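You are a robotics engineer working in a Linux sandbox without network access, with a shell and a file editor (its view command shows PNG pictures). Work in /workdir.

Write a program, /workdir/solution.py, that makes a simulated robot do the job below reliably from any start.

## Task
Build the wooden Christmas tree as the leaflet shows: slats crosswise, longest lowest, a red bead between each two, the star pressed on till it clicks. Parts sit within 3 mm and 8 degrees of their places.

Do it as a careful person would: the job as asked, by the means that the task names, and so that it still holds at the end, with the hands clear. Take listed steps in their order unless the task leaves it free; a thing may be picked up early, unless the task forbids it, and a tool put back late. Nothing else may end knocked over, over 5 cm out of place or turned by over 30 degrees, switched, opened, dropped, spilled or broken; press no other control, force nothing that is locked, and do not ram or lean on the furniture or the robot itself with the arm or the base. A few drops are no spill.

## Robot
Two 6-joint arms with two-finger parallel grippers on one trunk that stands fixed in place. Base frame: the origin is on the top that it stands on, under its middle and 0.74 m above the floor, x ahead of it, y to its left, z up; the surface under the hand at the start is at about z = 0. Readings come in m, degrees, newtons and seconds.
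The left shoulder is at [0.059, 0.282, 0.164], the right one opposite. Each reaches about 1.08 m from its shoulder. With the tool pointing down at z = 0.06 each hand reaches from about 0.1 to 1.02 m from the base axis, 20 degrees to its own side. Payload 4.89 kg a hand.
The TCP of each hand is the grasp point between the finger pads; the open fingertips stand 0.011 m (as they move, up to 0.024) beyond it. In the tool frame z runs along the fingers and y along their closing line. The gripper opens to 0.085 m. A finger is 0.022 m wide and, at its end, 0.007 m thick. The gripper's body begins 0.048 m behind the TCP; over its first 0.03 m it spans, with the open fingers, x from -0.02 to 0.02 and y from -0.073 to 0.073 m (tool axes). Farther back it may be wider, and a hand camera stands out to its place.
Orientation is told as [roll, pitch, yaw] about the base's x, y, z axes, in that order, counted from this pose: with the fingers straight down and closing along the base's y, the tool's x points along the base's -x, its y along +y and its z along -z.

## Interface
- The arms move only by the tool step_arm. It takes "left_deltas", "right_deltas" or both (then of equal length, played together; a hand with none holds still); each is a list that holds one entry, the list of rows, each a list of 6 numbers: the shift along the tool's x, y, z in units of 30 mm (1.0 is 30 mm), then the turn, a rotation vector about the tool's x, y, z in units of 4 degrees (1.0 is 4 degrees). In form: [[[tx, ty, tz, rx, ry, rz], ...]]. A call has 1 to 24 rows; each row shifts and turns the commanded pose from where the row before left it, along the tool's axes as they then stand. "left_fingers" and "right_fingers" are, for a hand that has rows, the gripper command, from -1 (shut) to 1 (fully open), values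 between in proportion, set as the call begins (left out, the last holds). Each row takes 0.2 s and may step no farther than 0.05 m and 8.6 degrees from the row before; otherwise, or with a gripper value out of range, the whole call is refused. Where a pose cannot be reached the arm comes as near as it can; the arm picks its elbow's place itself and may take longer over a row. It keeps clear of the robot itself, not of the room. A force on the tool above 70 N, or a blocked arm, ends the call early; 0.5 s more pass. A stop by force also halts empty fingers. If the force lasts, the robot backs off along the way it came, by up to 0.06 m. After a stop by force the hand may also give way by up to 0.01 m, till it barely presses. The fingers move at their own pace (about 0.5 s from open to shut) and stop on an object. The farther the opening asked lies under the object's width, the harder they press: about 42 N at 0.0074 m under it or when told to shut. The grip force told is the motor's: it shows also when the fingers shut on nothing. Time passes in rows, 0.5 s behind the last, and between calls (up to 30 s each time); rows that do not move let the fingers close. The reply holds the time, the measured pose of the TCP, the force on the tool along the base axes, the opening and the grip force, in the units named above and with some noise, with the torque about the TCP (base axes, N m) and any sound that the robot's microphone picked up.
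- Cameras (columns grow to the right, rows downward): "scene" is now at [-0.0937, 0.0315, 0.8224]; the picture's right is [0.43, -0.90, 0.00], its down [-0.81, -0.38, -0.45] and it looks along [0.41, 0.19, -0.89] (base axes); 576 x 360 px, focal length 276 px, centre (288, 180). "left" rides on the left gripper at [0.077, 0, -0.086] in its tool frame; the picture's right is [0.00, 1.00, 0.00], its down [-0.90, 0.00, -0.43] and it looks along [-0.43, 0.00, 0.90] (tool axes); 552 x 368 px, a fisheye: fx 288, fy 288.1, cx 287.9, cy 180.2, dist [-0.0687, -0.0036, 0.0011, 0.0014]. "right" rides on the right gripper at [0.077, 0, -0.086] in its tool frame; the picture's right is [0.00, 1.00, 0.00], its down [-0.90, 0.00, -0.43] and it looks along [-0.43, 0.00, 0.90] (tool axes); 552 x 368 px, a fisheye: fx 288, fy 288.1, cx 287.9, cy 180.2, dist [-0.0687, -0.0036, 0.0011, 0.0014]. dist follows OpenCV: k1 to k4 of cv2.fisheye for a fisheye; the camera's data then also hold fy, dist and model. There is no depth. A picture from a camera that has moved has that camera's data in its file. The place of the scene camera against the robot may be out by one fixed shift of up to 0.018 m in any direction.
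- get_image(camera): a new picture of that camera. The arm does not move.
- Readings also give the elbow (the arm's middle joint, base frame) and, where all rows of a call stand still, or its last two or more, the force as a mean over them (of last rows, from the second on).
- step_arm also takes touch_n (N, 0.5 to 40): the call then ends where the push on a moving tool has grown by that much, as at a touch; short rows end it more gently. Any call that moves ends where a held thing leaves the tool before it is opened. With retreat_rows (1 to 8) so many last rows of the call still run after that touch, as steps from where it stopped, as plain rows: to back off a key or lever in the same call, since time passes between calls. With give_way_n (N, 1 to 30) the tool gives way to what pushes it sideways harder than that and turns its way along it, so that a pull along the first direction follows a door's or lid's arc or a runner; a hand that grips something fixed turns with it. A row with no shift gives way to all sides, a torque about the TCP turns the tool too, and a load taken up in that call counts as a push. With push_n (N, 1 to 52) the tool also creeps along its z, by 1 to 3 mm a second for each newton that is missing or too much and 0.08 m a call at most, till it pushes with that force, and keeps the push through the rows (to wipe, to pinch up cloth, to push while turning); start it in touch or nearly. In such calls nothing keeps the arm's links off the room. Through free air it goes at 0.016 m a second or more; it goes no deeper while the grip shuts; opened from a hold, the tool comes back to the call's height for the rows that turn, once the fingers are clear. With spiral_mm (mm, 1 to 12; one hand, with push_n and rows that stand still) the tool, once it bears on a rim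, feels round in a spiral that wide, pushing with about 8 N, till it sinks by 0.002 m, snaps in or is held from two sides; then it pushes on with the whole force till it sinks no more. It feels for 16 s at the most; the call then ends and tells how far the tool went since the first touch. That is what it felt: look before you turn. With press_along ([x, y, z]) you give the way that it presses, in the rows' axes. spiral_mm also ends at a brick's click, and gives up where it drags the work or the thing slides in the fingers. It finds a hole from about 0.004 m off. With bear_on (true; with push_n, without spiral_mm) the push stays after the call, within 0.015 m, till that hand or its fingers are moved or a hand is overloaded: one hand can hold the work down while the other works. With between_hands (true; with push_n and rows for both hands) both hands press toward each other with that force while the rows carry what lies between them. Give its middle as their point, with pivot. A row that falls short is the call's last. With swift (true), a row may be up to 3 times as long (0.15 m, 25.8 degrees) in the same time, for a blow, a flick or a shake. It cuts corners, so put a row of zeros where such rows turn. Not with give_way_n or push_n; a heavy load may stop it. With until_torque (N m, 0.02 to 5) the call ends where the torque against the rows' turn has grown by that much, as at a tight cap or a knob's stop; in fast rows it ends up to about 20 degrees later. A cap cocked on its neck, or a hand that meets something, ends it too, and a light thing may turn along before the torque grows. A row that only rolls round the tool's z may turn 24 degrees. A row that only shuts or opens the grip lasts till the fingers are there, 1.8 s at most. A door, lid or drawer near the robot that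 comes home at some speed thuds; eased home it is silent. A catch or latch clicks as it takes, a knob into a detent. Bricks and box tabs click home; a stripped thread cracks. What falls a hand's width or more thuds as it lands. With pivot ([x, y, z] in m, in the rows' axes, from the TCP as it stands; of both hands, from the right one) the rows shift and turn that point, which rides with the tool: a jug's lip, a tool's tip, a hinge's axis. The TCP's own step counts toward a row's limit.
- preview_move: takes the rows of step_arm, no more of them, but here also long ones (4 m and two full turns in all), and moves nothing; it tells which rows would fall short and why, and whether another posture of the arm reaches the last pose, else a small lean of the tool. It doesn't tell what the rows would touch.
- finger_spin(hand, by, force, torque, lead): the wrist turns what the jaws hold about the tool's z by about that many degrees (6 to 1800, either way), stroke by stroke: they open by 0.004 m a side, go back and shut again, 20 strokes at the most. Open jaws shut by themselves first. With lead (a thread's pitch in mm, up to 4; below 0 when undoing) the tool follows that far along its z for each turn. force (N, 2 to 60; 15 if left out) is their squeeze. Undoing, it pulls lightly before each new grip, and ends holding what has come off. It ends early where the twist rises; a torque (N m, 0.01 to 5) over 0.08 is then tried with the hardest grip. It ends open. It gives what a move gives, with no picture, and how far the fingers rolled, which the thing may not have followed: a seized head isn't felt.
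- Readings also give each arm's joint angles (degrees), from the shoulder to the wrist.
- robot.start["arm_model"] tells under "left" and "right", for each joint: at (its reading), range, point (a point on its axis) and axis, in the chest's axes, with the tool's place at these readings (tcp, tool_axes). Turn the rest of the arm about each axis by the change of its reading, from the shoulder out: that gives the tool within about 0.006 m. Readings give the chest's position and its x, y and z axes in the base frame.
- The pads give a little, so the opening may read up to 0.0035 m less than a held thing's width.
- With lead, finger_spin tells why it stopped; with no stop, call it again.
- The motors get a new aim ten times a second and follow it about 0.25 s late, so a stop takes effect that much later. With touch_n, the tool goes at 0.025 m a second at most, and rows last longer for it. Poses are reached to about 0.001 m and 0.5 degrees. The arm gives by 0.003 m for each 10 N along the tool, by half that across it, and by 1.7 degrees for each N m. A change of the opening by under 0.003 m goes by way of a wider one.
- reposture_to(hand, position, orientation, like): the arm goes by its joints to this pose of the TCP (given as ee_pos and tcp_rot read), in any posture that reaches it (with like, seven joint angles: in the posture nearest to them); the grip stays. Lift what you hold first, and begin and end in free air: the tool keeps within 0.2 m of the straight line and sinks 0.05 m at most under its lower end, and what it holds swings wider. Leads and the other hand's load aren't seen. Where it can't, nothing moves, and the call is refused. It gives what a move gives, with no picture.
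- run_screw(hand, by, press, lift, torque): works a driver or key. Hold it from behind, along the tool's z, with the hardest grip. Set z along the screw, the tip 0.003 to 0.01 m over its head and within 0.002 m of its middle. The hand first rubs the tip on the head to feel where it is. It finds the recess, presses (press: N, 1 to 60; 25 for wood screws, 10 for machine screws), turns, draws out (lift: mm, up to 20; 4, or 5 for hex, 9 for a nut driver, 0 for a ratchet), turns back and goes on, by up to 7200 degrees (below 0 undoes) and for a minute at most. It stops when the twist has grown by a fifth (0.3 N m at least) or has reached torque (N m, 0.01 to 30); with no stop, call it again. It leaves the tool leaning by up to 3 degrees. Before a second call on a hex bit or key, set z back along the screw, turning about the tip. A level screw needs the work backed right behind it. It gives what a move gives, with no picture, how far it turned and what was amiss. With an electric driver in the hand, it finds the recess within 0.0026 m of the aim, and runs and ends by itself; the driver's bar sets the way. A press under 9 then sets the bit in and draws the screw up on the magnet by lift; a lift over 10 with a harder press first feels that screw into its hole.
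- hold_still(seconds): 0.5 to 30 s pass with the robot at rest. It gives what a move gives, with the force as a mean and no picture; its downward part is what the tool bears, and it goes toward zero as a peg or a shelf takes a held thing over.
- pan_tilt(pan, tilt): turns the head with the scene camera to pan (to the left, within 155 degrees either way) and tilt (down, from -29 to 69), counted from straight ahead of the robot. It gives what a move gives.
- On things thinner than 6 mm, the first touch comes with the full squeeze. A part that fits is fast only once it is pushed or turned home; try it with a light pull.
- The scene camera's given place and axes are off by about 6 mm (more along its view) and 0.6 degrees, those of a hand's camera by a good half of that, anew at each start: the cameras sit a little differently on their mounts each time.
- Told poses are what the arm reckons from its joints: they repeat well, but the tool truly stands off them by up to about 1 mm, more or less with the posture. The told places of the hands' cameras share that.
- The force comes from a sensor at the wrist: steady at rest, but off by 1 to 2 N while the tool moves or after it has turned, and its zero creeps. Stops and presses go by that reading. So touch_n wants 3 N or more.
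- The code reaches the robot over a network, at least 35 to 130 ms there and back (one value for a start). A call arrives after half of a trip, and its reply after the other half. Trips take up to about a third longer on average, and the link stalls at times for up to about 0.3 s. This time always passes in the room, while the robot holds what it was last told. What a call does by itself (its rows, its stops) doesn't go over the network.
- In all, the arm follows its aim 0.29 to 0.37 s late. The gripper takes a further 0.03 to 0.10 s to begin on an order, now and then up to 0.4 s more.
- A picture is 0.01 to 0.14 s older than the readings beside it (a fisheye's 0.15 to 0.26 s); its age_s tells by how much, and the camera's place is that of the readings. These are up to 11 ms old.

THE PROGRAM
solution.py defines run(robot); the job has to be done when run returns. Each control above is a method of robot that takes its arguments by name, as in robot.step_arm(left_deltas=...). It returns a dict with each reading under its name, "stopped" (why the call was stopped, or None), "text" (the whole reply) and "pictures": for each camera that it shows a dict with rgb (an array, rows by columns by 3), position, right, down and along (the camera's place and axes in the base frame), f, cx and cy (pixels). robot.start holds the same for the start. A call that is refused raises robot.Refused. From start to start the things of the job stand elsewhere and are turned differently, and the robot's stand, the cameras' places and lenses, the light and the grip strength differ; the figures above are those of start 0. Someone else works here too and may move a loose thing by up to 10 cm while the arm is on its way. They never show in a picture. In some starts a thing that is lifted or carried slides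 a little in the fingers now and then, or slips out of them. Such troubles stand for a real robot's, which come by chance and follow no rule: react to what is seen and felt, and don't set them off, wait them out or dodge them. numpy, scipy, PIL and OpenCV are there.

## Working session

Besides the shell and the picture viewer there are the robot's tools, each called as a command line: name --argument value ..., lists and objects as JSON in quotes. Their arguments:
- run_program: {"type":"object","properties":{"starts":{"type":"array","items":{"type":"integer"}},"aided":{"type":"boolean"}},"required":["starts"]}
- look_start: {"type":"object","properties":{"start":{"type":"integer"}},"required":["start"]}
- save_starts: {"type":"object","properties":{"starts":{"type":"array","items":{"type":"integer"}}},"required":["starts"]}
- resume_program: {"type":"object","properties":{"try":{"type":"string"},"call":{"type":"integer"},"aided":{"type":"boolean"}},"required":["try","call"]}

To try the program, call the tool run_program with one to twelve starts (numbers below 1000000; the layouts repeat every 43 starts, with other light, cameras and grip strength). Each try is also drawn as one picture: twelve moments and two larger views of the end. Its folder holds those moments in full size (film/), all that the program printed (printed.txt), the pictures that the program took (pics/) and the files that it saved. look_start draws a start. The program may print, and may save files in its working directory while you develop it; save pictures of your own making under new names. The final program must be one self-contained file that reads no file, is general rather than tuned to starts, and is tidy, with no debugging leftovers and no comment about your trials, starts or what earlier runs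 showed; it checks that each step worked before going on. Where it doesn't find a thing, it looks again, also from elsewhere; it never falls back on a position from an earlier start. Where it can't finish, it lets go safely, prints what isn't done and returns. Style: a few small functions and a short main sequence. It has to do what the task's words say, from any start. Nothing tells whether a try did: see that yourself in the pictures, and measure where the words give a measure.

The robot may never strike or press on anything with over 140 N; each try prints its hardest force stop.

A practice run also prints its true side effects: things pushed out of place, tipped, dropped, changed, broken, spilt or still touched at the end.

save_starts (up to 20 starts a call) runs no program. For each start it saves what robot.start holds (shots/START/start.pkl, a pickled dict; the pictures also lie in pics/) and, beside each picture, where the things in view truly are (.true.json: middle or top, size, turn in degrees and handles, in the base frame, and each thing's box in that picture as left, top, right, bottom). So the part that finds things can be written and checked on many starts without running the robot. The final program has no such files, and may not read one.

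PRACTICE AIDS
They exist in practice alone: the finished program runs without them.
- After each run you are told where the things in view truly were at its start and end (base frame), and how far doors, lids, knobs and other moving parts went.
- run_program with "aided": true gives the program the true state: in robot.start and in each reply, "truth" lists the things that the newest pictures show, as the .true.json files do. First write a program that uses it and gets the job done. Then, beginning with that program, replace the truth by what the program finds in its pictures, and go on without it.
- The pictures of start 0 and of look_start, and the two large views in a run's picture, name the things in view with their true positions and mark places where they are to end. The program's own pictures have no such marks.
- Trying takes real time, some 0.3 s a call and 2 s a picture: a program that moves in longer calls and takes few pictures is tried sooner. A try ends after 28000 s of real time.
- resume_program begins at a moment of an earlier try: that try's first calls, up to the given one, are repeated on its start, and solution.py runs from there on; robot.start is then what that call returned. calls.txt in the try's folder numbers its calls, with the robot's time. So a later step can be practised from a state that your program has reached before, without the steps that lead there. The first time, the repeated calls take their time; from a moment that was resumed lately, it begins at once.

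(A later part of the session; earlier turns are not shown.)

```bash
cd /workdir && cat src/h_work.py
```

```text
# ---------------------------------------------------------------- the work

LOOKOUT_HEIGHT = 0.4
LOOKOUTS = {-1: [(0.38, -0.25, 0, -10), (0.32, -0.1, 0, -10), (0.36, 0.06, 15, -10)],
            1: [(0.42, 0.2, 25, 0), (0.33, 0.26, 15, -10), (0.36, 0.42, 0, -10)]}
MORE_LOOKOUTS = {-1: [(0.55, 0.05, 30, -10), (0.58, -0.3, 0, -10), (0.35, -0.5, -30, -25), (0.25, -0.1, 40, -25)],
                 1: [(0.55, 0.1, -30, -10), (0.25, 0.1, -40, -25), (0.5, 0.6, 0, -20), (0.3, 0.62, 40, -25)]}
MOST_TRIES = 22


def lookouts(side, stand=None, thorough=False):
    """Tool poses for pictures of the table. The thorough ones take in its edges and look under the slats."""
    poses = [tool_pose((x, y, LOOKOUT_HEIGHT), heading, tilt)
             for x, y, heading, tilt in (MORE_LOOKOUTS if thorough else LOOKOUTS)[side]]
    if thorough and stand is not None:
        sides = [(heading, -0.2, 25) for heading in (10, 50, 90)] + [(heading, 0.22, -55) for heading in (-55, -10)]
        poses += [frame(stand[:3, 3], -side * heading) @ tool_pose((out, 0, 0.26), 0, tilt) for heading, out, tilt in sides]
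    return poses


class Builder:
    def __init__(self, robot):
        self.room, self.up_to_date, self.clicked = Room(), False, False
        self.arms = {side: Arm(robot, side) for side in (-1, 1)}

    # -------- getting about

    def space(self, arm, opening=None):
        load = placed(arm.load.balls(), arm.hold) if arm.load else np.zeros((0, 4))
        return Space(arm.side, self.room.blocks(arm.load), self.arms[-arm.side].aim, opening or arm.gap, load)

    def handling(self, arm):
        return Handling(self.room, arm.side, arm.load, arm.opening)

    def travel(self, arm, goal, opening=None):
        way = self.space(arm, opening).route(arm.aim, goal)
        if way is None:
            raise Trouble(f"the {arm.name} arm has no clear way")
        if not arm.move(way, opening):
            raise Trouble(f"the {arm.name} arm was stopped on its way")

    def rise(self):
        for arm in self.arms.values():
            if arm.aim[2, 3] < LOOKOUT_HEIGHT:
                arm.slide(raised(arm.aim, LOOKOUT_HEIGHT - arm.aim[2, 3]), 0.03)

    def park(self, arm):
        """Folds an arm up out of the way. The shoulder does not turn till the stand has been found."""
        known = self.room.stand is not None
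        goal = parking(self.room, arm.side) if known else folded(arm.side, to_polar(arm.side, arm.aim)[0])
        if apart(arm.aim, goal) > 0.01:
            self.travel(arm, goal)

    # -------- looking

    def look_round(self, arm, thorough=False):
        """Pictures from those of the lookouts that the arm can get to."""
        views = []
        self.park(self.arms[-arm.side])
        for goal in lookouts(arm.side, self.room.stand, thorough):
            if self.space(arm).route(arm.aim, goal):
                self.travel(arm, goal)
                if not arm.load and arm.gap < WIDEST_GAP - 0.005:
                    arm.set_fingers(WIDEST_GAP)
                views.append(arm.look())
                if arm.load:
                    views[-1].near.append((arm.load.kind.shape, arm.pose @ arm.hold))
        return views

    def update_stand(self, views):
        stand = find_stand(views, self.room) if views else None
        if stand is not None:
            self.room.stand = stand
        return stand is not None

    def check_seat(self, views):
        """Notes the present step as done if its part has come to sit on the tree."""
        room = self.room
        if STEPS[room.done] is not STAR or self.clicked:
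            for seat in (room.seat(room.done, turn) for turn in ((0,) if room.done else (0, 90))):
                if self.sits(seat, views):
                    return room.add(seat)

    def survey(self):
        """Finds the stand, the leaflet and the loose parts, from more places if something is missing."""
        room, views = self.room, []
        if room.stand is None:
            self.rise()
        for thorough in (False, True):
            for arm in self.arms.values():
                views += self.look_round(arm, thorough)
                stand_seen = self.update_stand(views)
            leaflet = find_leaflet(views)
            room.leaflet = room.leaflet if leaflet is None else leaflet
            around = room.fixtures()
            room.take_stock([part for part in find_parts(views, around) if lies_on_table(part, views, around)])
            if stand_seen and any(kind is STEPS[room.done] for kind in room.missing()):
                self.check_seat(views)
            if stand_seen and room.leaflet is not None and not room.missing():
                break
        if not stand_seen:
            raise Trouble("the stand is not to be seen")
        for part in find_strays(views, room):
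            room.lay(part)
        self.up_to_date = True

    def sight_part(self, arm, part):
        """Looks at a part from close by; tells whether it lies about where it was thought to."""
        view, around = arm.look(), self.room.fixtures() + [other.body() for other in self.room.loose if other is not part]
        seen, found = fit_lying(part, [view], around, (24, 12, 6, 3, 2))
        if found < (0.25 if near(part.pose, seen.pose, 0.004, 5) else 0.55):
            nearby = [other for other in find_parts([view], around, [part.kind.colour]) if other.kind is part.kind]
            if not nearby:
                raise Trouble(f"the {part.kind.name} is not where it was")
            seen = nearby[0]
        before, part.pose = part.pose, seen.pose
        return near(before, part.pose, 0.009, 8)

    def sight_load(self, arm):
        """Measures how the part sits in the fingers; gives the picture."""
        view, kind = arm.look(), arm.load.kind
        hold, found = fit_held(kind, arm.hold, arm.pose, view)
        if found < 0.35:
            raise Trouble(f"the {kind.name} does not sit in the fingers as it should")
        arm.hold = hold
        view.near.append((kind.shape, arm.pose @ hold))
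        return view

    def sight_post(self, arm, over):
        """Looks at the post from both sides, past the held part; tells whether it was found."""
        views, room = [], self.room
        for side in (-1, 1):
            vantages = [aside(over, side * by) for by in SIDE_LOOKS]
            vantages = [pose for pose in vantages if self.space(arm).clearance([pose]) > -0.002] or vantages[:1]
            for vantage in vantages:
                self.travel(arm, vantage)
                views.append(self.sight_load(arm))
                if len(views[-1].outline(POST_HEAD, room.stand, "post", ())[0]) > 45:
                    break
        stand, found = fit_post(views, room)
        if found > 0.35:
            room.stand = stand
        return found > 0.35

    # -------- handling

    def go_to_part(self, arm, plan):
        """Brings the hand in front of the part; tells whether that still lies as planned."""
        self.park(self.arms[-arm.side])
        self.travel(arm, plan.ready, plan.grip.opening)
        return self.sight_part(arm, plan.part)

    def drag(self, arm, plan):
        """Draws the part along the table under the fingertips."""
        by, self.up_to_date = (plan.spot - plan.part.pose)[:3, 3] * (1, 1, 0), False
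        arm.slide(raised(plan.grip.pose, 0.008), 0.005, touch_n=4)
        if arm.feel(raised(plan.grip.pose, -0.009), 0.002, 4) < 0.016:
            arm.press(6, 20, by)
        arm.slide(arm.aim @ inverse(plan.grip.pose) @ plan.ready)

    def pick_up(self, arm, plan, hold):
        """Takes the part in this hold; tells whether it did, or else has seen it lie elsewhere."""
        part = plan.part
        try:
            if arm.feel(part.pose @ inverse(hold), 0.005, 6) > 0.004:
                raise Trouble(f"something was in the way to the {part.kind.name}")
            if not self.sight_part(arm, part):
                return False
            if apart(arm.pose, part.pose @ inverse(hold)) > 0.0015:
                arm.feel(part.pose @ inverse(hold), 0.002, 6)
            arm.set_fingers(0)
            if not 0.008 < arm.gap < plan.grip.opening - 0.003:
                arm.set_fingers(arm.opening)
                raise Trouble(f"the fingers did not close on the {part.kind.name}")
            arm.load, arm.hold = part, hold
            return True
        finally:
            arm.slide(arm.aim @ inverse(plan.grip.pose) @ plan.ready)

    def put_down(self, arm, spots=()):
        """Lays the held part on the first of these spots that the hand can get to, or else on some other."""
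        part = arm.load
        spots = [*spots, *any_spots(self.room, part, arm.hold)]
        spot, over = next(self.handling(arm).landings(arm.aim, arm.hold, spots, 0), (None, None))
        if spot is None:
            raise Trouble(f"there is no room to put the {part.kind.name} down")
        self.travel(arm, over)
        with contextlib.suppress(Trouble):
            self.sight_load(arm)
        down = spot @ inverse(arm.hold)
        if arm.feel(raised(down, 0.008), 0.005, 6) < 0.004:
            arm.feel(raised(down, -0.005), 0.001, 4)
        landed = shifted(spot, (arm.pose @ arm.hold - spot)[:3, 3] * (1, 1, 0))
        arm.set_fingers(arm.opening)
        part.pose, self.up_to_date = landed, False
        arm.slide(over)

    def lower(self, arm, down):
        """Threads the held slat or bead on the post and down to its seat; tells whether it got there."""
        entered = lifted_to(down, self.room.done, POST_TOP - 0.01)
        if arm.feel(entered, 0.0012, 9) > 0.004:
            arm.press(10, 2, spiral_mm=4)
            if arm.pose[2, 3] > entered[2, 3] + 0.004:
                return False
        for above, step, force in ((0.005, 0.005, 10), (-0.006, 0.001, 4)):
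            drop = down[2, 3] + above - arm.aim[2, 3]
            if drop < 0:
                arm.feel(raised(arm.aim, drop), step, force)
        return arm.pose[2, 3] < down[2, 3] + 0.004

    def click_on(self, arm, down):
        """Sets the star on the peg and presses it home; tells whether it clicked."""
        arm.heard = ""
        if arm.feel(raised(down, -0.002), 0.001, 4) > 0.011:
            arm.press(10, 2, spiral_mm=4)
        for force in (12, 22, 32):
            arm.press(force, 10)
            self.clicked = "snap" in arm.heard or "click" in arm.heard
            if self.clicked:
                break
        return self.clicked

    def sits(self, seat, views):
        """Tells whether the pictures show the part of the present step on this seat."""
        kind = STEPS[self.room.done]
        leeway = (0.002, 0.002, 0.005, 2, 2, 0 if kind is BEAD else 4)
        pose, found = fit(kind.shape, [kind.colour], seat, views, leeway, self.room.fixtures(), judge=np.mean)
        return found > 0.35 and near(seat, pose, 0.005, 8)

    def mount(self, arm, seat):
        """From over the post, brings the held part to its seat and lets go; tells whether it did."""
        room, part = self.room, arm.load
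        down = seat @ inverse(arm.hold)
        over, start = hovering(down, room.done), lifted_to(down, room.done, PEG_TOP + 0.003)
        if self.handling(arm).bare.clearance(line(over, down)) < -0.003:
            return False
        try:
            arm.move(line(arm.aim, over) + line(over, start, 0.006))
            arm.settle(start)
            if not (self.click_on if part.kind is STAR else self.lower)(arm, down):
                return False
            arm.set_fingers(arm.opening)
            if not self.sits(seat, [arm.look()]):
                raise Trouble(f"the {part.kind.name} is not seen on its seat")
            room.loose.remove(part)
            room.add(seat)
            return True
        finally:
            arm.slide(raised(arm.aim, over[2, 3] - arm.aim[2, 3] + 0.04 * (part.kind is STAR)))

    def build_on(self, arm):
        """Puts the held part on the tree."""
        room, part = self.room, arm.load
        for _ in range(4):
            seat = self.handling(arm).seat_from(arm.aim, arm.hold, room.done, -0.002)
            if seat is None:
                break
            on_stand = inverse(room.stand) @ seat
            if not self.sight_post(arm, hovering(seat @ inverse(arm.hold), room.done)):
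                self.update_stand(self.look_round(arm))
            elif near(seat, room.stand @ on_stand, 0.03, 15) and self.mount(arm, room.stand @ on_stand):
                return
        raise Trouble(f"the {part.kind.name} did not go on the post")

    def put_back(self):
        for arm in self.arms.values():
            if arm.load:
                self.put_down(arm)

    def next_move(self):
        """Puts the next part on the tree, or at least where it can be taken there from."""
        room, kind = self.room, STEPS[self.room.done]
        plan = plan_move(room, {side: arm.aim for side, arm in self.arms.items()})
        if plan is None:
            raise Trouble(f"the {kind.name} is " + ("not to be seen" if kind in room.missing() else "out of reach"))
        arm, hold = self.arms[plan.side], inverse(plan.grip.pose) @ plan.part.pose
        room.tried.append(plan.grip.pose)
        if self.go_to_part(arm, plan):
            if plan.grip.opening == SHUT:
                self.drag(arm, plan)
            elif self.pick_up(arm, plan, hold):
                if plan.spot is None:
                    self.build_on(arm)
                else:
                    self.put_down(arm, [plan.spot])

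    def withdraw(self):
        with contextlib.suppress(Trouble):
            self.put_back()
        for arm in self.arms.values():
            with contextlib.suppress(Trouble):
                self.park(arm)


def run(robot):
    builder, tries = Builder(robot), collections.Counter()
    while builder.room.done < len(STEPS) and tries[builder.room.done] < MOST_TRIES:
        tries[builder.room.done] += 1
        try:
            if builder.up_to_date:
                builder.next_move()
            else:
                builder.put_back()
                builder.survey()
        except Trouble as trouble:
            print(f"Setback: {trouble}.")
            builder.up_to_date = False
    builder.withdraw()
    missing = [kind.name for kind in STEPS[builder.room.done:]]
    print("Not on the tree: " + ", ".join(missing) + "." if missing else "The tree is built and the star has clicked on.")
```

```bash
cd /workdir && cat src/e_plan.py
```

```text
# ---------------------------------------------------------------- the parts, the room and the choice of grips

Kind = collections.namedtuple("Kind", "name shape colour half turns")
Kind.__doc__ = "A sort of part, with its half sizes and the turns that leave it looking the same."
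SLATS = [Kind(name + " slat", slat_shape(length), "green", (length / 2, SLAT_WIDTH / 2, SLAT_HEIGHT / 2),
              [frame(yaw=yaw, roll=roll) for roll in (0, 180) for yaw in (0, 180)])
         for name, length in zip(("longest", "long", "middle", "short", "shortest"), SLAT_LENGTHS)]
BEAD = Kind("bead", bead_shape(), "red", (BEAD_WIDTH / 2, BEAD_WIDTH / 2, BEAD_HEIGHT / 2),
            [frame(yaw=yaw, roll=roll) for roll in (0, 180) for yaw in range(0, 360, 15)])
STAR = Kind("star", star_shape(), "gold", (0.0323, 0.014, STAR_HEIGHT / 2), [frame(), frame(yaw=180)])
STEPS = [kind for slat in SLATS for kind in (slat, BEAD)][:-1] + [STAR]
STAND = stand_shape()
POST_HEAD = [Solid("vague", STAND[3].corners), *STAND[4:]]
LEAFLET = [Solid("white", corners((-LEAFLET_WIDTH / 2, LEAFLET_WIDTH / 2), (0, LEAFLET_LENGTH), (-0.003, 0)))]

WALL = Block(frame((1.235, 0, 0)), (0.5, 2, 2))
WALL_DECORATION = Block(frame((0.81, -0.44, 0.66)), (0.2, 0.34, 0.26))
HEAD_POLE = Block(frame(), (0, 0, 1), 0.055)
APPROACH, HOVER, SIDE_LOOKS, SHUT = 0.11, 0.022, (0.05, 0.08, 0.11), 0.002

Grip = collections.namedtuple("Grip", "pose opening cost")
Plan = collections.namedtuple("Plan", "side part grip ready spot", defaults=[None])
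Plan.__doc__ = "How to take a part, or drag it under shut fingers. It goes to its seat, or else to a spot on the table."


class Part:
    def __init__(self, kind, pose):
        self.kind, self.pose = kind, pose

    def body(self):
        return self.kind.shape, self.pose

    def upright(self):
        return abs(self.pose[2, 2]) > 0.75

    def block(self):
        if self.kind is BEAD:
            return Block(self.pose, (0, 0, BEAD_HEIGHT / 2), BEAD_WIDTH / 2)
        return Block(self.pose, self.kind.half)

    def balls(self):
        """Balls that fill the part, in its own frame."""
        x, y, z = np.array(self.kind.half) - 0.007
        rows = [balls_along((-x, at, up), (x, at, up), 0.007, int(x / 0.008) + 2)
                for at in (-y, y) for up in np.linspace(-z, z, int(z / 0.008) + 2) if z > 0 or up > 0]
        return np.vstack(rows)

    def points(self):
        return apply(self.pose, np.vstack([solid.marks()[0] for solid in self.kind.shape]))

    def rest(self):
        """Its pose, lying as it does, over the origin of the table."""
        return shifted(self.pose, -np.r_[self.pose[:2, 3], self.points()[:, 2].min()])


def seat_height(step):
    if STEPS[step] is STAR:
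        return POST_TOP + STAR_HEIGHT / 2
    return COLLAR_TOP + sum(2 * kind.half[2] for kind in STEPS[:step]) + STEPS[step].half[2]


class Room:
    """What is known of the table. The stand's x axis lies along the longest slat once that is on."""

    def __init__(self):
        self.stand = self.leaflet = None
        self.loose, self.done, self.tried = [], 0, []

    def seat(self, step, turn=0):
        return self.stand @ frame(seat_height(step) * UP, turn + (90 if step % 4 == 2 else 0))

    def seats(self, step):
        """All poses in which the part of this step sits right."""
        return [self.seat(step, quarter) @ turn for quarter in ((0,) if step else (0, 90)) for turn in STEPS[step].turns]

    def tree(self):
        return [Part(STEPS[step], self.seat(step)) for step in range(self.done)]

    def tree_shape(self):
        """The stand and what is built on it, in the stand's frame."""
        return STAND + [solid for part in self.tree() for solid in moved(part.kind.shape, inverse(self.stand) @ part.pose)]

    def add(self, seat):
        """Notes that the part of the present step is on the tree."""
        if self.done == 0:
            self.stand = frame(self.stand[:3, 3], yaw_of(seat))
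        self.done, self.tried = self.done + 1, []

    def take_stock(self, parts):
        """Keeps as many of each kind as are still to be put on."""
        wanted, self.loose = [kind.name for kind in STEPS[self.done:]], []
        for part in parts:
            if part.kind.name in wanted:
                wanted.remove(part.kind.name)
                self.loose.append(part)

    def tries_at(self, pose):
        """How often the hand has gone to about this grip in the present step."""
        return sum(np.all(np.abs(pose - other)[:3] < (0.3, 0.3, 0.3, 0.02)) for other in self.tried)

    def lay(self, part):
        """Adds a loose part whose height is known but roughly, resting on what is under it."""
        rises = np.linspace(-0.012, 0.012, 49)
        points = np.pad(part.points() + rises[:, None, None] * UP, ((0, 0), (0, 0), (0, 1)))
        clear = np.minimum(points[..., 2].min(1), gap_to_blocks(points, self.blocks())) > 0
        self.loose.append(Part(part.kind, raised(part.pose, rises[clear.argmax()])) if clear.argmax() else part)

    def missing(self):
        """The kinds of which fewer lie about than are still to be put on."""
        wanted = STEPS[self.done:]
        for part in self.loose:
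            wanted.remove(part.kind)
        return wanted

    def fixtures(self):
        """The shapes and poses of the stand, the tree and the leaflet, as far as they are known."""
        bodies = [(STAND, self.stand), (LEAFLET, self.leaflet)] + [part.body() for part in self.tree()]
        return [(shape, pose) for shape, pose in bodies if pose is not None]

    def stand_blocks(self):
        if self.stand is None:
            return []
        return [Block(self.stand, (0, 0, LOG_TOP), LOG_RADIUS + 0.004), Block(self.stand, (0, 0, COLLAR_TOP), 0.014),
                Block(self.stand, (POST_HALF, POST_HALF, POST_TOP)), Block(self.stand, (0, 0, PEG_TOP), 0.003)]

    def blocks(self, without=None):
        blocks = [WALL, WALL_DECORATION, HEAD_POLE] + self.stand_blocks()
        if self.leaflet is not None:
            blocks.append(Block(self.leaflet @ frame((0, 0.15, -0.082)), (LEAFLET_WIDTH / 2 + 0.015, 0.165, 0.087)))
        return blocks + [part.block() for part in self.tree() + self.loose if part is not without]


def low_grip(tilt, back, width):
    """The tool pose that leans towards the origin from so far off, with the pads ending just over it."""
    lean = np.radians(tilt)
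    height = 0.002 + finger_reach(width) * np.cos(lean) + 0.011 * abs(np.sin(lean))
    return tool_pose((-np.copysign(back, tilt), 0, height), 0, tilt)


def seating_grips(part):
    """Grips in which a part can go on the post. Leaning and holding it off its middle lets the post pass the hand."""
    kind, width = part.kind, 2 * part.kind.half[1]
    if kind is STAR:
        ways = [Grip(tool_pose(0.046 * UP, 0, tilt), 0.034, max(2 * tilt, -5 * tilt)) for tilt in range(-60, 61, 15)]
    elif kind is BEAD:
        ways = [Grip(low_grip(tilt, 0.011, width), width + 0.011, tilt if tilt > 0 else 40 - tilt)
                for tilt in (20, 30, 40, 55, -30, -45, -60, -72, -84)]
    else:
        ways = [Grip(low_grip(tilt, back, width), width + 0.011, abs(tilt - 20) * 1.5 + 1000 * back)
                for back in (*np.arange(0.01, kind.half[0] - 0.03, 0.012), kind.half[0] - 0.022)
                for tilt in (0, 10, 20, 30, 40, 46, -15, -30, -45, -55)]
    beds = [part.pose @ turn @ frame(-kind.half[2] * UP) for turn in kind.turns]
    grips = [way._replace(pose=bed @ way.pose) for bed in beds for way in ways]
    return [grip for grip in grips if grip.pose[2, 2] < 0 and abs(grip.pose[2, 1]) < 0.2]


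def righting_grips(part):
    """Grips for a fallen bead or star, which a quarter turn about the closing line then stands up."""
    if part.kind in SLATS or abs(part.pose[2, 2]) > 0.3 or (part.kind is STAR and abs(part.pose[2, 0]) > 0.2):
        return []
    up, back, width = (0.0165, 0.005, 2 * STAR.half[0]) if part.kind is STAR else (0, 0.0155, BEAD_WIDTH)
    bed = frame((*apply(part.pose, up * UP)[:2], part.points()[:, 2].min()), yaw_of(part.pose @ frame(pitch=-90)))
    return [Grip(bed @ frame(yaw=yaw) @ low_grip(tilt, back, width), width + 0.015, 0)
            for yaw in (0, 180) for tilt in (-55, -46, -38, 36, 45)]


def sure_grips(part):
    return seating_grips(part) + righting_grips(part)


def tools_over(part, level, tilts):
    """Tool poses from all sides at places along a part; level picks their height from the heights of the part there."""
    points, span = part.points(), part.kind.half[0] - 0.03 if part.kind in SLATS else 0
    for spot in apply(part.pose, np.linspace((-span, 0, 0), (span, 0, 0), 4 if span else 1)):
        spot[2] = level(points[np.linalg.norm(points - spot, axis=1) < 0.035, 2])
        for heading, tilt in itertools.product(range(0, 360, 15), tilts):
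            yield frame(spot, heading) @ low_grip(tilt, min(abs(tilt) / 5000, 0.013), 0.035)


def rough_grips(part):
    """Grips that merely catch the part, however it lies."""
    points, ways = part.points(), []
    for pose in tools_over(part, np.min, (0, 25, 45, -25, -45, -55, -72, -84)):
        x, y, z = apply(inverse(pose), points).T
        caught = y[(np.abs(x) < 0.013) & (z < finger_reach(0.035))]
        if len(caught) and np.ptp(caught) < (0.046 if part.kind in SLATS else 0.072):
            opening = round(np.ptp(caught) + 0.012, 2)
            ways.append(Grip(aside(pose, (caught.min() + caught.max()) / 2), opening, 2000 * opening))
    return ways


def pressing_grips(part):
    """Poses in which the shut fingers bear on top of the part."""
    return [Grip(pose, SHUT, 60 * (1 + pose[2, 2])) for pose in tools_over(part, np.max, (0, 25, 45, -25, -45))]


def awkwardness(side, pose):
    """A cost for a wrist turned far round, or an arm folded or stretched."""
    bearing, reach, height, heading = to_polar(side, pose)[:4]
    return 0.3 * abs(heading) + 400 * max(0.25 - reach, reach - 0.75, 0)


def lifted_to(tool, step, height):
    """From the tool's pose at a seat, the one that holds the part's underside at this height."""
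    return raised(tool, height - seat_height(step) + STEPS[step].half[2])


def hovering(tool, step):
    return lifted_to(tool, step, PEG_TOP + HOVER)


def aside(pose, by):
    return pose @ frame((0, by, 0))


def folded(side, bearing):
    return from_polar(side, (bearing, 0.2, 0.73, 0, -60, 0))


def parking(room, side):
    """A pose high out of the way, with the shoulder turned clear of the tree."""
    tree = [Block(room.stand, (0, 0, 0.3), 0.11)]
    for bearing in range(0, 70, 10):
        pose = folded(side, -side * bearing)
        if gap_to_blocks(np.hstack(link_balls(arm_links(side, pose[None])[1])), tree)[0] > 0.005:
            break
    return pose


class Handling:
    """Works out how one arm can handle one part while the other arm is parked."""

    def __init__(self, room, side, part, opening):
        self.room, self.side, self.part = room, side, part
        self.bare = Space(side, room.blocks(part), parking(room, -side), opening)

    def laden(self, hold):
        space = copy.copy(self.bare)
        space.load = placed(self.part.balls(), hold)
        return space

    def approach(self, grip, hold, margin):
        """The pose from which the hand goes straight to this grip and draws the part back, or None."""
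        laden, back = self.laden(hold), grip @ frame(-0.08 * UP)
        at_first = min(laden.clearance([grip]) - 0.001, 0)
        for ready in (grip @ frame(-APPROACH * UP), raised(grip, APPROACH), raised(grip, 0.6 * APPROACH),
                      raised(back, -0.02), raised(back, -0.035)):
            way = [grip] + line(grip, ready)
            if self.bare.clearance(way) > margin and laden.clearance(way) > at_first and laden.clearance([ready]) > 0:
                return ready
        return None

    def seat_from(self, start, hold, step, margin):
        """The seat that the hand can bring the part down to, or None."""
        seats, laden = self.room.seats(step), self.laden(hold)
        downs = [seat @ inverse(hold) for seat in seats]
        roomy = np.flatnonzero(self.bare.room_at(downs) > margin)
        for k in sorted(roomy, key=lambda k: awkwardness(self.side, downs[k])):
            over = hovering(downs[k], step)
            if (self.bare.clearance(line(downs[k], over, 0.03)) > margin
                    and laden.clearance([aside(over, side * SIDE_LOOKS[0]) for side in (-1, 1)]) > 0
                    and laden.route(start, over)):
                return seats[k]
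        return None

    def landings(self, start, hold, spots, margin):
        """Those of the spots on which the hand can lay the part, each with the pose that it comes from."""
        downs = np.array(spots).reshape(-1, 4, 4) @ inverse(hold)
        for k in np.flatnonzero(self.bare.room_at(downs) > margin)[:60]:
            over = self.approach(raised(downs[k], 0.004), hold, margin)
            if over is not None and self.laden(hold).route(start, over):
                yield spots[k], over


def picks(room, parts, grips_of, starts, margins):
    """Ways to take one of the parts, the roomy and easy ones first; starts has each side's tool pose."""
    options = []
    for part in parts:
        grips = sorted((grip for grip in grips_of(part) if room.tries_at(grip.pose) < 2), key=lambda grip: grip.opening)
        for opening, alike in itertools.groupby(grips, lambda grip: grip.opening):
            alike = list(alike)
            for handling in (Handling(room, side, part, opening) for side in starts):
                options += [(grip.cost + awkwardness(handling.side, grip.pose), free, handling, grip)
                            for grip, free in zip(alike, handling.bare.room_at([grip.pose for grip in alike]))
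                            if free > min(margins)]
    for margin in margins:
        for _, free, handling, grip in sorted(options, key=lambda option: option[0]):
            if free > margin:
                yield handling, grip, inverse(grip.pose) @ handling.part.pose, margin


def plan_seating(room, parts, step, starts, margins=(0.005, 0.0)):
    """How to bring one of the parts to the seat of this step in one go, or None."""
    for handling, grip, hold, margin in picks(room, parts, seating_grips, starts, margins):
        if handling.bare.room_at([seat @ inverse(hold) for seat in room.seats(step)]).max() > margin:
            ready = handling.approach(grip.pose, hold, margin)
            if ready is not None and handling.bare.route(starts[handling.side], ready):
                if handling.seat_from(ready, hold, step, margin) is not None:
                    return Plan(handling.side, handling.part, grip, ready)
    return None


def free_spots(room, part, rests, plenty):
    """Poses for a part on bare table. Those with plenty of room come first, and of them the nearest."""
    spots = np.array([frame((x, y, 0), yaw) @ rest for x in np.arange(0.28, 0.58, 0.07)
                      for y in np.arange(-0.35, 0.5, 0.07) for yaw in range(0, 360, 45) for rest in rests])
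    gaps = gap_to_blocks(placed(part.balls(), spots), room.blocks(part))
    order = np.argsort(np.linalg.norm(spots[:, :3, 3] - part.pose[:3, 3], axis=1) - 10 * np.minimum(gaps, plenty))
    return list(spots[order[gaps[order] > 0.025]])


def upright_rests(kind):
    return [frame(kind.half[2] * UP, roll=roll) for roll in ((0,) if kind is STAR else (0, 180))]


def lowest_rest(kind, hold):
    """The lowest that the hand can hold a part to the table, to let it settle from there."""
    tools = [tool_pose((0, 0, 0), 0, tilt) @ frame(roll=roll) for tilt in range(-50, 41, 5) for roll in (0, -45, 45)]
    rests = np.array([Part(kind, tool @ hold).rest() for tool in tools])
    hands = placed(hand_balls(2 * kind.half[1]), rests @ inverse(hold))
    return rests[np.argmin(rests[:, 2, 3] + (over_table(hands) < 0.007))]


def any_spots(room, part, hold):
    """Poses out in the open for a held part, upright ones first."""
    return [spot for rests in (upright_rests(part.kind), [lowest_rest(part.kind, hold)])
            for spot in free_spots(room, part, rests, 0.13)]


def reachable_picks(room, parts, grips_of, starts, margins):
    for handling, grip, hold, margin in itertools.islice(picks(room, parts, grips_of, starts, margins), 80):
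        ready = handling.approach(grip.pose, hold, margin)
        if ready is not None and handling.bare.route(starts[handling.side], ready):
            yield handling, hold, Plan(handling.side, handling.part, grip, ready)


def plan_relay(room, parts, step, starts):
    """How to set one of the parts upright where it can be seated from, or None."""
    parked = {side: parking(room, side) for side in starts}
    spots = {part: free_spots(room, part, upright_rests(part.kind), 0.04) for part in parts}
    for handling, hold, plan in reachable_picks(room, parts, sure_grips, starts, (0.005, 0.0)):
        for spot, _ in itertools.islice(handling.landings(plan.ready, hold, spots[plan.part], 0.006), 12):
            later, laid = copy.copy(room), Part(plan.part.kind, spot)
            later.loose = [laid if other is plan.part else other for other in room.loose]
            if plan_seating(later, [laid], step, parked, (0.005,)):
                return plan._replace(spot=spot)
            spots[plan.part] = [other for other in spots[plan.part] if other is not spot]
    return None


def plan_rescue(room, parts, starts):
    """How to get one of the parts out into the open by any grip, or None."""
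    for handling, hold, plan in reachable_picks(room, parts, rough_grips, starts, (0.005, 0.0, -0.003)):
        for spot, _ in handling.landings(plan.ready, hold, any_spots(room, plan.part, hold), 0.006):
            return plan._replace(spot=spot)
    return None


def gaps_after(room, part, by):
    """The gaps all round a part, once it is shifted."""
    balls = placed(part.balls(), shifted(part.pose, by))
    return np.minimum(gap_to_blocks(balls[:, None], room.blocks(part)), 0.08)


def topplings(room, part):
    """For a slat that stands on its edge on the table, the shifts of its top that lay it flat."""
    on_edge = part.kind in SLATS and abs(part.pose[2, 1]) > 0.9 and part.pose[2, 3] < 0.025
    return [side * part.pose[:3, 2] * (0.04, 0.04, 0) for side in (-1, 1) if on_edge]


def freeings(room, part):
    """The shifts that bring a part away from what hems it in."""
    shifts = [apply(frame(yaw=yaw), (length, 0, 0)) for length in (0.04, 0.08) for yaw in range(0, 360, 30)]
    return [by for by in shifts if gaps_after(room, part, by).mean() > gaps_after(room, part, 0 * UP).mean() + 0.01]


def plan_drag(room, parts, starts, shifts_of):
    """How to draw one of the parts along by one of its shifts, or None."""
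    for part in parts:
        shifts = [by for by in shifts_of(room, part) if gaps_after(room, part, by).min() > 0]
        shifts.sort(key=lambda by: -gaps_after(room, part, by).mean())
        for handling, _, plan in reachable_picks(room, [part] if shifts else [], pressing_grips, starts, (0.004,)):
            for by in shifts:
                end = shifted(plan.grip.pose, by)
                if handling.bare.clearance(line(plan.grip.pose, end) + line(end, shifted(plan.ready, by))) > 0.003:
                    return plan._replace(spot=shifted(part.pose, by))
    return None


def plan_move(room, starts):
    """The next thing to do for the present step, or None. A part that lies on the stand or the tree goes first."""
    parts = [part for part in room.loose if part.kind is STEPS[room.done]]
    for choice in ([part for part in parts if part.points()[:, 2].min() > 0.01], parts):
        plan = (plan_seating(room, choice, room.done, starts) or plan_relay(room, choice, room.done, starts)
                or plan_drag(room, choice, starts, topplings) or plan_rescue(room, choice, starts)
                or plan_drag(room, choice, starts, freeings))
        if plan:
            return plan
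    return None
```

```bash
cd /workdir && cat src/a_geometry.py src/b_shapes.py src/f_arm.py
```

```text
"""Builds the wooden slat tree: slats and beads threaded on the post, the star clicked on.

Poses are 4x4 matrices in the base frame; lengths are in metres and angles in degrees.
"""
import collections
import contextlib
import copy
import functools
import itertools

import cv2
import numpy as np
from scipy import ndimage
from scipy.spatial import ConvexHull
from scipy.spatial.transform import Rotation

UP = np.array([0.0, 0.0, 1.0])


class Trouble(Exception):
    """A step did not work out."""


# ---------------------------------------------------------------- poses

def frame(at=(0, 0, 0), yaw=0.0, pitch=0.0, roll=0.0):
    pose = np.eye(4)
    pose[:3, :3] = Rotation.from_euler("xyz", [roll, pitch, yaw], degrees=True).as_matrix()
    pose[:3, 3] = at
    return pose


DOWN = frame(pitch=180)


def tool_pose(at, heading=0.0, tilt=0.0):
    """The camera is behind the fingers, which lean forward by tilt from straight down."""
    return frame(at, heading, -tilt) @ DOWN


def twist(step):
    """The pose for a shift and a rotation vector (degrees)."""
    pose = np.eye(4)
    pose[:3, :3] = Rotation.from_rotvec(step[3:], degrees=True).as_matrix()
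    pose[:3, 3] = step[:3]
    return pose


def between(first, second):
    """The shift and rotation vector from one pose to another, in the axes of the first."""
    change = inverse(first) @ second
    return np.r_[change[:3, 3], Rotation.from_matrix(change[:3, :3]).as_rotvec(degrees=True)]


def inverse(pose):
    return np.linalg.inv(pose)


def apply(pose, points):
    return np.asarray(points) @ pose[:3, :3].T + pose[:3, 3]


def shifted(pose, by):
    return frame(by) @ pose


def raised(pose, by):
    return shifted(pose, by * UP)


def apart(first, second):
    return np.linalg.norm(first[:3, 3] - second[:3, 3])


def near(first, second, distance, angle):
    return apart(first, second) < distance and np.linalg.norm(between(first, second)[3:]) < angle


def yaw_of(pose):
    return np.degrees(np.arctan2(pose[1, 0], pose[0, 0]))


def line(first, second, step=0.015, turn=5.0):
    """Poses on the straight way from first (left out) to second."""
    change = between(first, second)
    count = int(max(np.linalg.norm(change[:3]) / step, np.linalg.norm(change[3:]) / turn)) + 1
    return [first @ twist(change * (k + 1) / count) for k in range(count)]


def dot(first, second):
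    return (first * second).sum(-1, keepdims=True)


def unit(vectors):
    return vectors / (np.linalg.norm(vectors, axis=-1, keepdims=True) + 1e-12)


# ---------------------------------------------------------------- shapes of the things

class Solid:
    """A convex piece of one colour. Borders against a "vague" one are not relied on."""

    def __init__(self, colour, corners):
        self.colour = colour
        self.corners = np.array(corners, float)
        hull = ConvexHull(self.corners)
        self.planes = np.unique(hull.equations.round(7), axis=0)
        self.edges = {tuple(sorted(set(hull.simplices[i]) & set(hull.simplices[j])))
                      for i, others in enumerate(hull.neighbors) for j in others
                      if hull.equations[i, :3] @ hull.equations[j, :3] < 0.9999}
        self._marks = None

    def marks(self):
        """Points along the edges, and the edges' directions there."""
        if self._marks is None:
            points, tangents = [], []
            for first, second in (self.corners[list(edge)] for edge in sorted(self.edges)):
                length = np.linalg.norm(second - first)
                count = int(np.clip(length / 0.0015, 1, 40))
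                points += [first + (second - first) * (k + 0.5) / count for k in range(count)]
                tangents += [(second - first) / length] * count
            self._marks = np.array(points), np.array(tangents)
        return self._marks

    def distance_along(self, origin, rays):
        """How far each ray goes till it enters the piece; infinite where it misses."""
        slope = rays @ self.planes[:, :3].T + 1e-15
        crossing = -(self.planes[:, :3] @ origin + self.planes[:, 3]) / slope
        enter = np.where(slope < 0, crossing, 0).max(1)
        leave = np.where(slope > 0, crossing, np.inf).min(1)
        return np.where(enter < leave, enter, np.inf)


def moved(shape, pose):
    return [Solid(solid.colour, apply(pose, solid.corners)) for solid in shape]


def corners(xs, ys, zs):
    return list(itertools.product(xs, ys, zs))


def ring(radius, z, sides=32):
    angles = np.arange(sides) * 2 * np.pi / sides
    return [(radius * np.cos(a), radius * np.sin(a), z) for a in angles]


def square(half, z):
    return corners((-half, half), (-half, half), (z,))


SLAT_LENGTHS = (0.24, 0.2, 0.165, 0.13, 0.095)
SLAT_WIDTH, SLAT_HEIGHT = 0.036, 0.013
BEAD_WIDTH, BEAD_HEIGHT = 0.033, 0.021
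STAR_THICKNESS, STAR_HEIGHT, STAR_RADIUS = 0.012, 0.08, 0.034
LOG_RADIUS, LOG_TOP, COLLAR_TOP, POST_TOP, PEG_TOP = 0.079, 0.044, 0.066, 0.216, 0.228
POST_HALF = 0.006
LEAFLET_WIDTH, LEAFLET_LENGTH, LEAFLET_LEAN = 0.42, 0.305, 30.0


def slat_shape(length):
    """A green body with a pointed white tip at each end; the origin is in the middle of the hole."""
    ys, zs = (-SLAT_WIDTH / 2, SLAT_WIDTH / 2), (-SLAT_HEIGHT / 2, SLAT_HEIGHT / 2)
    half = length / 2
    body = Solid("green", corners((0.024 - half, half - 0.024), ys, zs))
    return [body] + [Solid("white", corners((end * (half - 0.024), end * (half - 0.016)), ys, zs)
                           + corners((end * half,), (0,), zs)) for end in (-1, 1)]


def bead_shape():
    return [Solid("red", ring(BEAD_WIDTH / 2, -BEAD_HEIGHT / 2) + ring(BEAD_WIDTH / 2, BEAD_HEIGHT / 2))]


def star_shape():
    """Five points in the x-z plane on a round socket; the origin is at half its height."""
    def spoke(radius, angle):
        angle = np.radians(angle)
        return corners((radius * np.sin(angle),), (-STAR_THICKNESS / 2, STAR_THICKNESS / 2),
                       (STAR_HEIGHT / 2 - STAR_RADIUS + radius * np.cos(angle),))
    points = [Solid("gold", spoke(0, 0) + spoke(0.016, a - 36) + spoke(0.016, a + 36) + spoke(STAR_RADIUS, a))
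              for a in range(0, 360, 72)]
    return points + [Solid("gold", ring(0.014, -0.04) + ring(0.014, -0.027) + ring(0.006, -0.018)),
                     Solid("gold", ring(0.006, -0.018, 12) + ring(0.006, -0.006, 12))]


def stand_shape():
    """The log slice with its collar, square post and round peg; the origin is on the table."""
    return [Solid("bark", ring(LOG_RADIUS + 0.002, 0) + ring(LOG_RADIUS + 0.002, LOG_TOP - 0.0004)),
            Solid("log", ring(LOG_RADIUS, LOG_TOP - 0.0001, 96) + ring(LOG_RADIUS, LOG_TOP, 96)),
            Solid("bark", ring(0.014, LOG_TOP, 16) + ring(0.014, COLLAR_TOP, 16)),
            Solid("post", square(POST_HALF, COLLAR_TOP) + square(POST_HALF, 0.14)),
            Solid("post", square(POST_HALF, 0.14) + square(POST_HALF, 0.185)),
            Solid("post", square(POST_HALF, 0.185) + square(POST_HALF, POST_TOP - 0.004) + square(0.0045, POST_TOP)),
            Solid("post", ring(0.003, POST_TOP, 16) + ring(0.003, PEG_TOP - 0.003, 16) + ring(0.002, PEG_TOP, 16))]


WIDEST_GAP = 0.085
PAD_OUTLINE = [(0.011, -0.0375), (0.011, -0.005), (0.0106, -0.0031), (0.0095, -0.0015), (0.0079, -0.0004), (0.006, 0)]


def finger_reach(gap):
    """How far the fingertips stand beyond the TCP; the fingers swing on links as they shut."""
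    return np.sqrt(0.0571 ** 2 - (gap / 2 - 0.005) ** 2) - 0.0324


@functools.lru_cache(None)
def hand_shape(gap):
    """The parts of the gripper that its own camera sees, in the tool frame."""
    tip, half = finger_reach(gap), gap / 2
    shape = [Solid("vague", corners((-0.021, 0.021), (-0.035, 0.035), (-0.09, -0.044)))]
    for side in (-1, 1):
        shape.append(Solid("pad", [(end * x, side * y, tip + z) for x, z in PAD_OUTLINE
                                   for end in (-1, 1) for y in (half, half + 0.0068)]))
        shape.append(Solid("vague", corners((-0.012, 0.012), (side * (half + 0.0065), side * (half + 0.014)),
                                           (tip - 0.04, tip - 0.001))))
        links = [(half - 0.002, tip - 0.036), (half + 0.032, tip - 0.036), (0.072, -0.09), (0.005, -0.075)]
        shape.append(Solid("vague", [(x, side * y, z) for x in (-0.017, 0.017) for y, z in links]))
    return shape




# ---------------------------------------------------------------- moving an arm

ROW_UNITS = np.array([0.03] * 3 + [4.0] * 3)
CAMERA_MOUNT = frame((0.0766, 0, -0.0866), pitch=-25.45) @ frame(yaw=90)


class Arm:
    """One arm with its gripper and hand camera. Load is the part that it holds, at hold in the tool frame."""

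    def __init__(self, robot, side):
        self.robot, self.side = robot, side
        self.name = "left" if side > 0 else "right"
        self.mount = self.white = self.load = self.hold = self.opening = None
        self.heard = ""
        self.note(robot.start)
        self.aim = self.pose

    def note(self, reply):
        self.pose = frame(reply[self.name + "_ee_pos"], *reply[self.name + "_tcp_rot"][::-1]) @ DOWN
        self.gap = reply[self.name + "_finger_gap"]
        self.heard += str(reply.get("heard") or "")

    def move(self, poses, opening=None, **options):
        """Goes through the poses; tells whether the hand came to the last one."""
        if opening is not None:
            self.opening = opening or self.opening
            options[self.name + "_fingers"] = 2 * opening / WIDEST_GAP - 1
        for first in range(0, len(poses), 24):
            leg = poses[first:first + 24]
            rows = [(between(*pair) / ROW_UNITS).tolist() for pair in zip([self.aim] + leg, leg)]
            try:
                reply = self.robot.step_arm(**{self.name + "_deltas": [rows]}, **options)
            except self.robot.Refused as refusal:
                raise Trouble(f"a move was refused ({refusal})")
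            self.note(reply)
            arrived = not reply["stopped"] and near(leg[-1], self.pose, 0.012, 3)
            self.aim = leg[-1] @ twist(between(leg[-1], self.pose) / 2) if arrived else self.pose
            if self.load and (self.gap < 0.004 or "left the tool" in str(reply["stopped"])):
                name = self.load.kind.name
                self.set_fingers(self.opening)
                raise Trouble(f"the {name} slipped out of the fingers")
            if not arrived:
                return False
        return True

    def slide(self, goal, step=0.015, **options):
        """Goes straight to a pose, in rows of this length."""
        return self.move(line(self.aim, goal, step), **options)

    def feel(self, goal, step, force):
        """Goes straight to a pose till it touches something; tells how far short it ended."""
        self.slide(goal, step, touch_n=force)
        return apart(self.pose, goal)

    def settle(self, goal):
        """Takes out what the hand still stands off a pose."""
        if apart(self.pose, goal) > 0.0007:
            self.move([shifted(self.aim, 0.7 * (goal - self.pose)[:3, 3])] * 2)

    def press(self, force, rows, by=(0, 0, 0), **options):
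        """Pushes straight down, while going sideways by so much."""
        self.move([shifted(self.aim, step) for step in np.linspace((0, 0, 0), by, rows)],
                  push_n=force, press_along=(-self.aim[2, :3]).tolist(), **options)

    def set_fingers(self, opening):
        self.load = None
        self.move([self.aim] * 3, opening)

    def look(self):
        picture = self.robot.get_image(camera=self.name)["pictures"][self.name]
        if self.mount is None:
            self.calibrate(picture)
        return View(picture, self.pose @ self.mount, [(hand_shape(round(self.gap, 4)), self.pose)], self.white)

    def calibrate(self, picture):
        """Takes white from the table, and the camera's true place on the hand from its view of the open pads."""
        self.white = np.median(picture["rgb"][30:220, 120:440].reshape(-1, 3), axis=0)
        views = [View(each, np.eye(4), [], self.white) for each in (picture, self.robot.start["pictures"][self.name])]
        hand = moved(hand_shape(round(self.gap, 4)), inverse(CAMERA_MOUNT))
        error, found = fit(hand, ["pad"], np.eye(4), views, [0.002] * 3 + [0.3] * 3, reaches=(20, 10, 5, 3, 2))
        self.mount = CAMERA_MOUNT @ inverse(error) if found > 0.3 else CAMERA_MOUNT
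```

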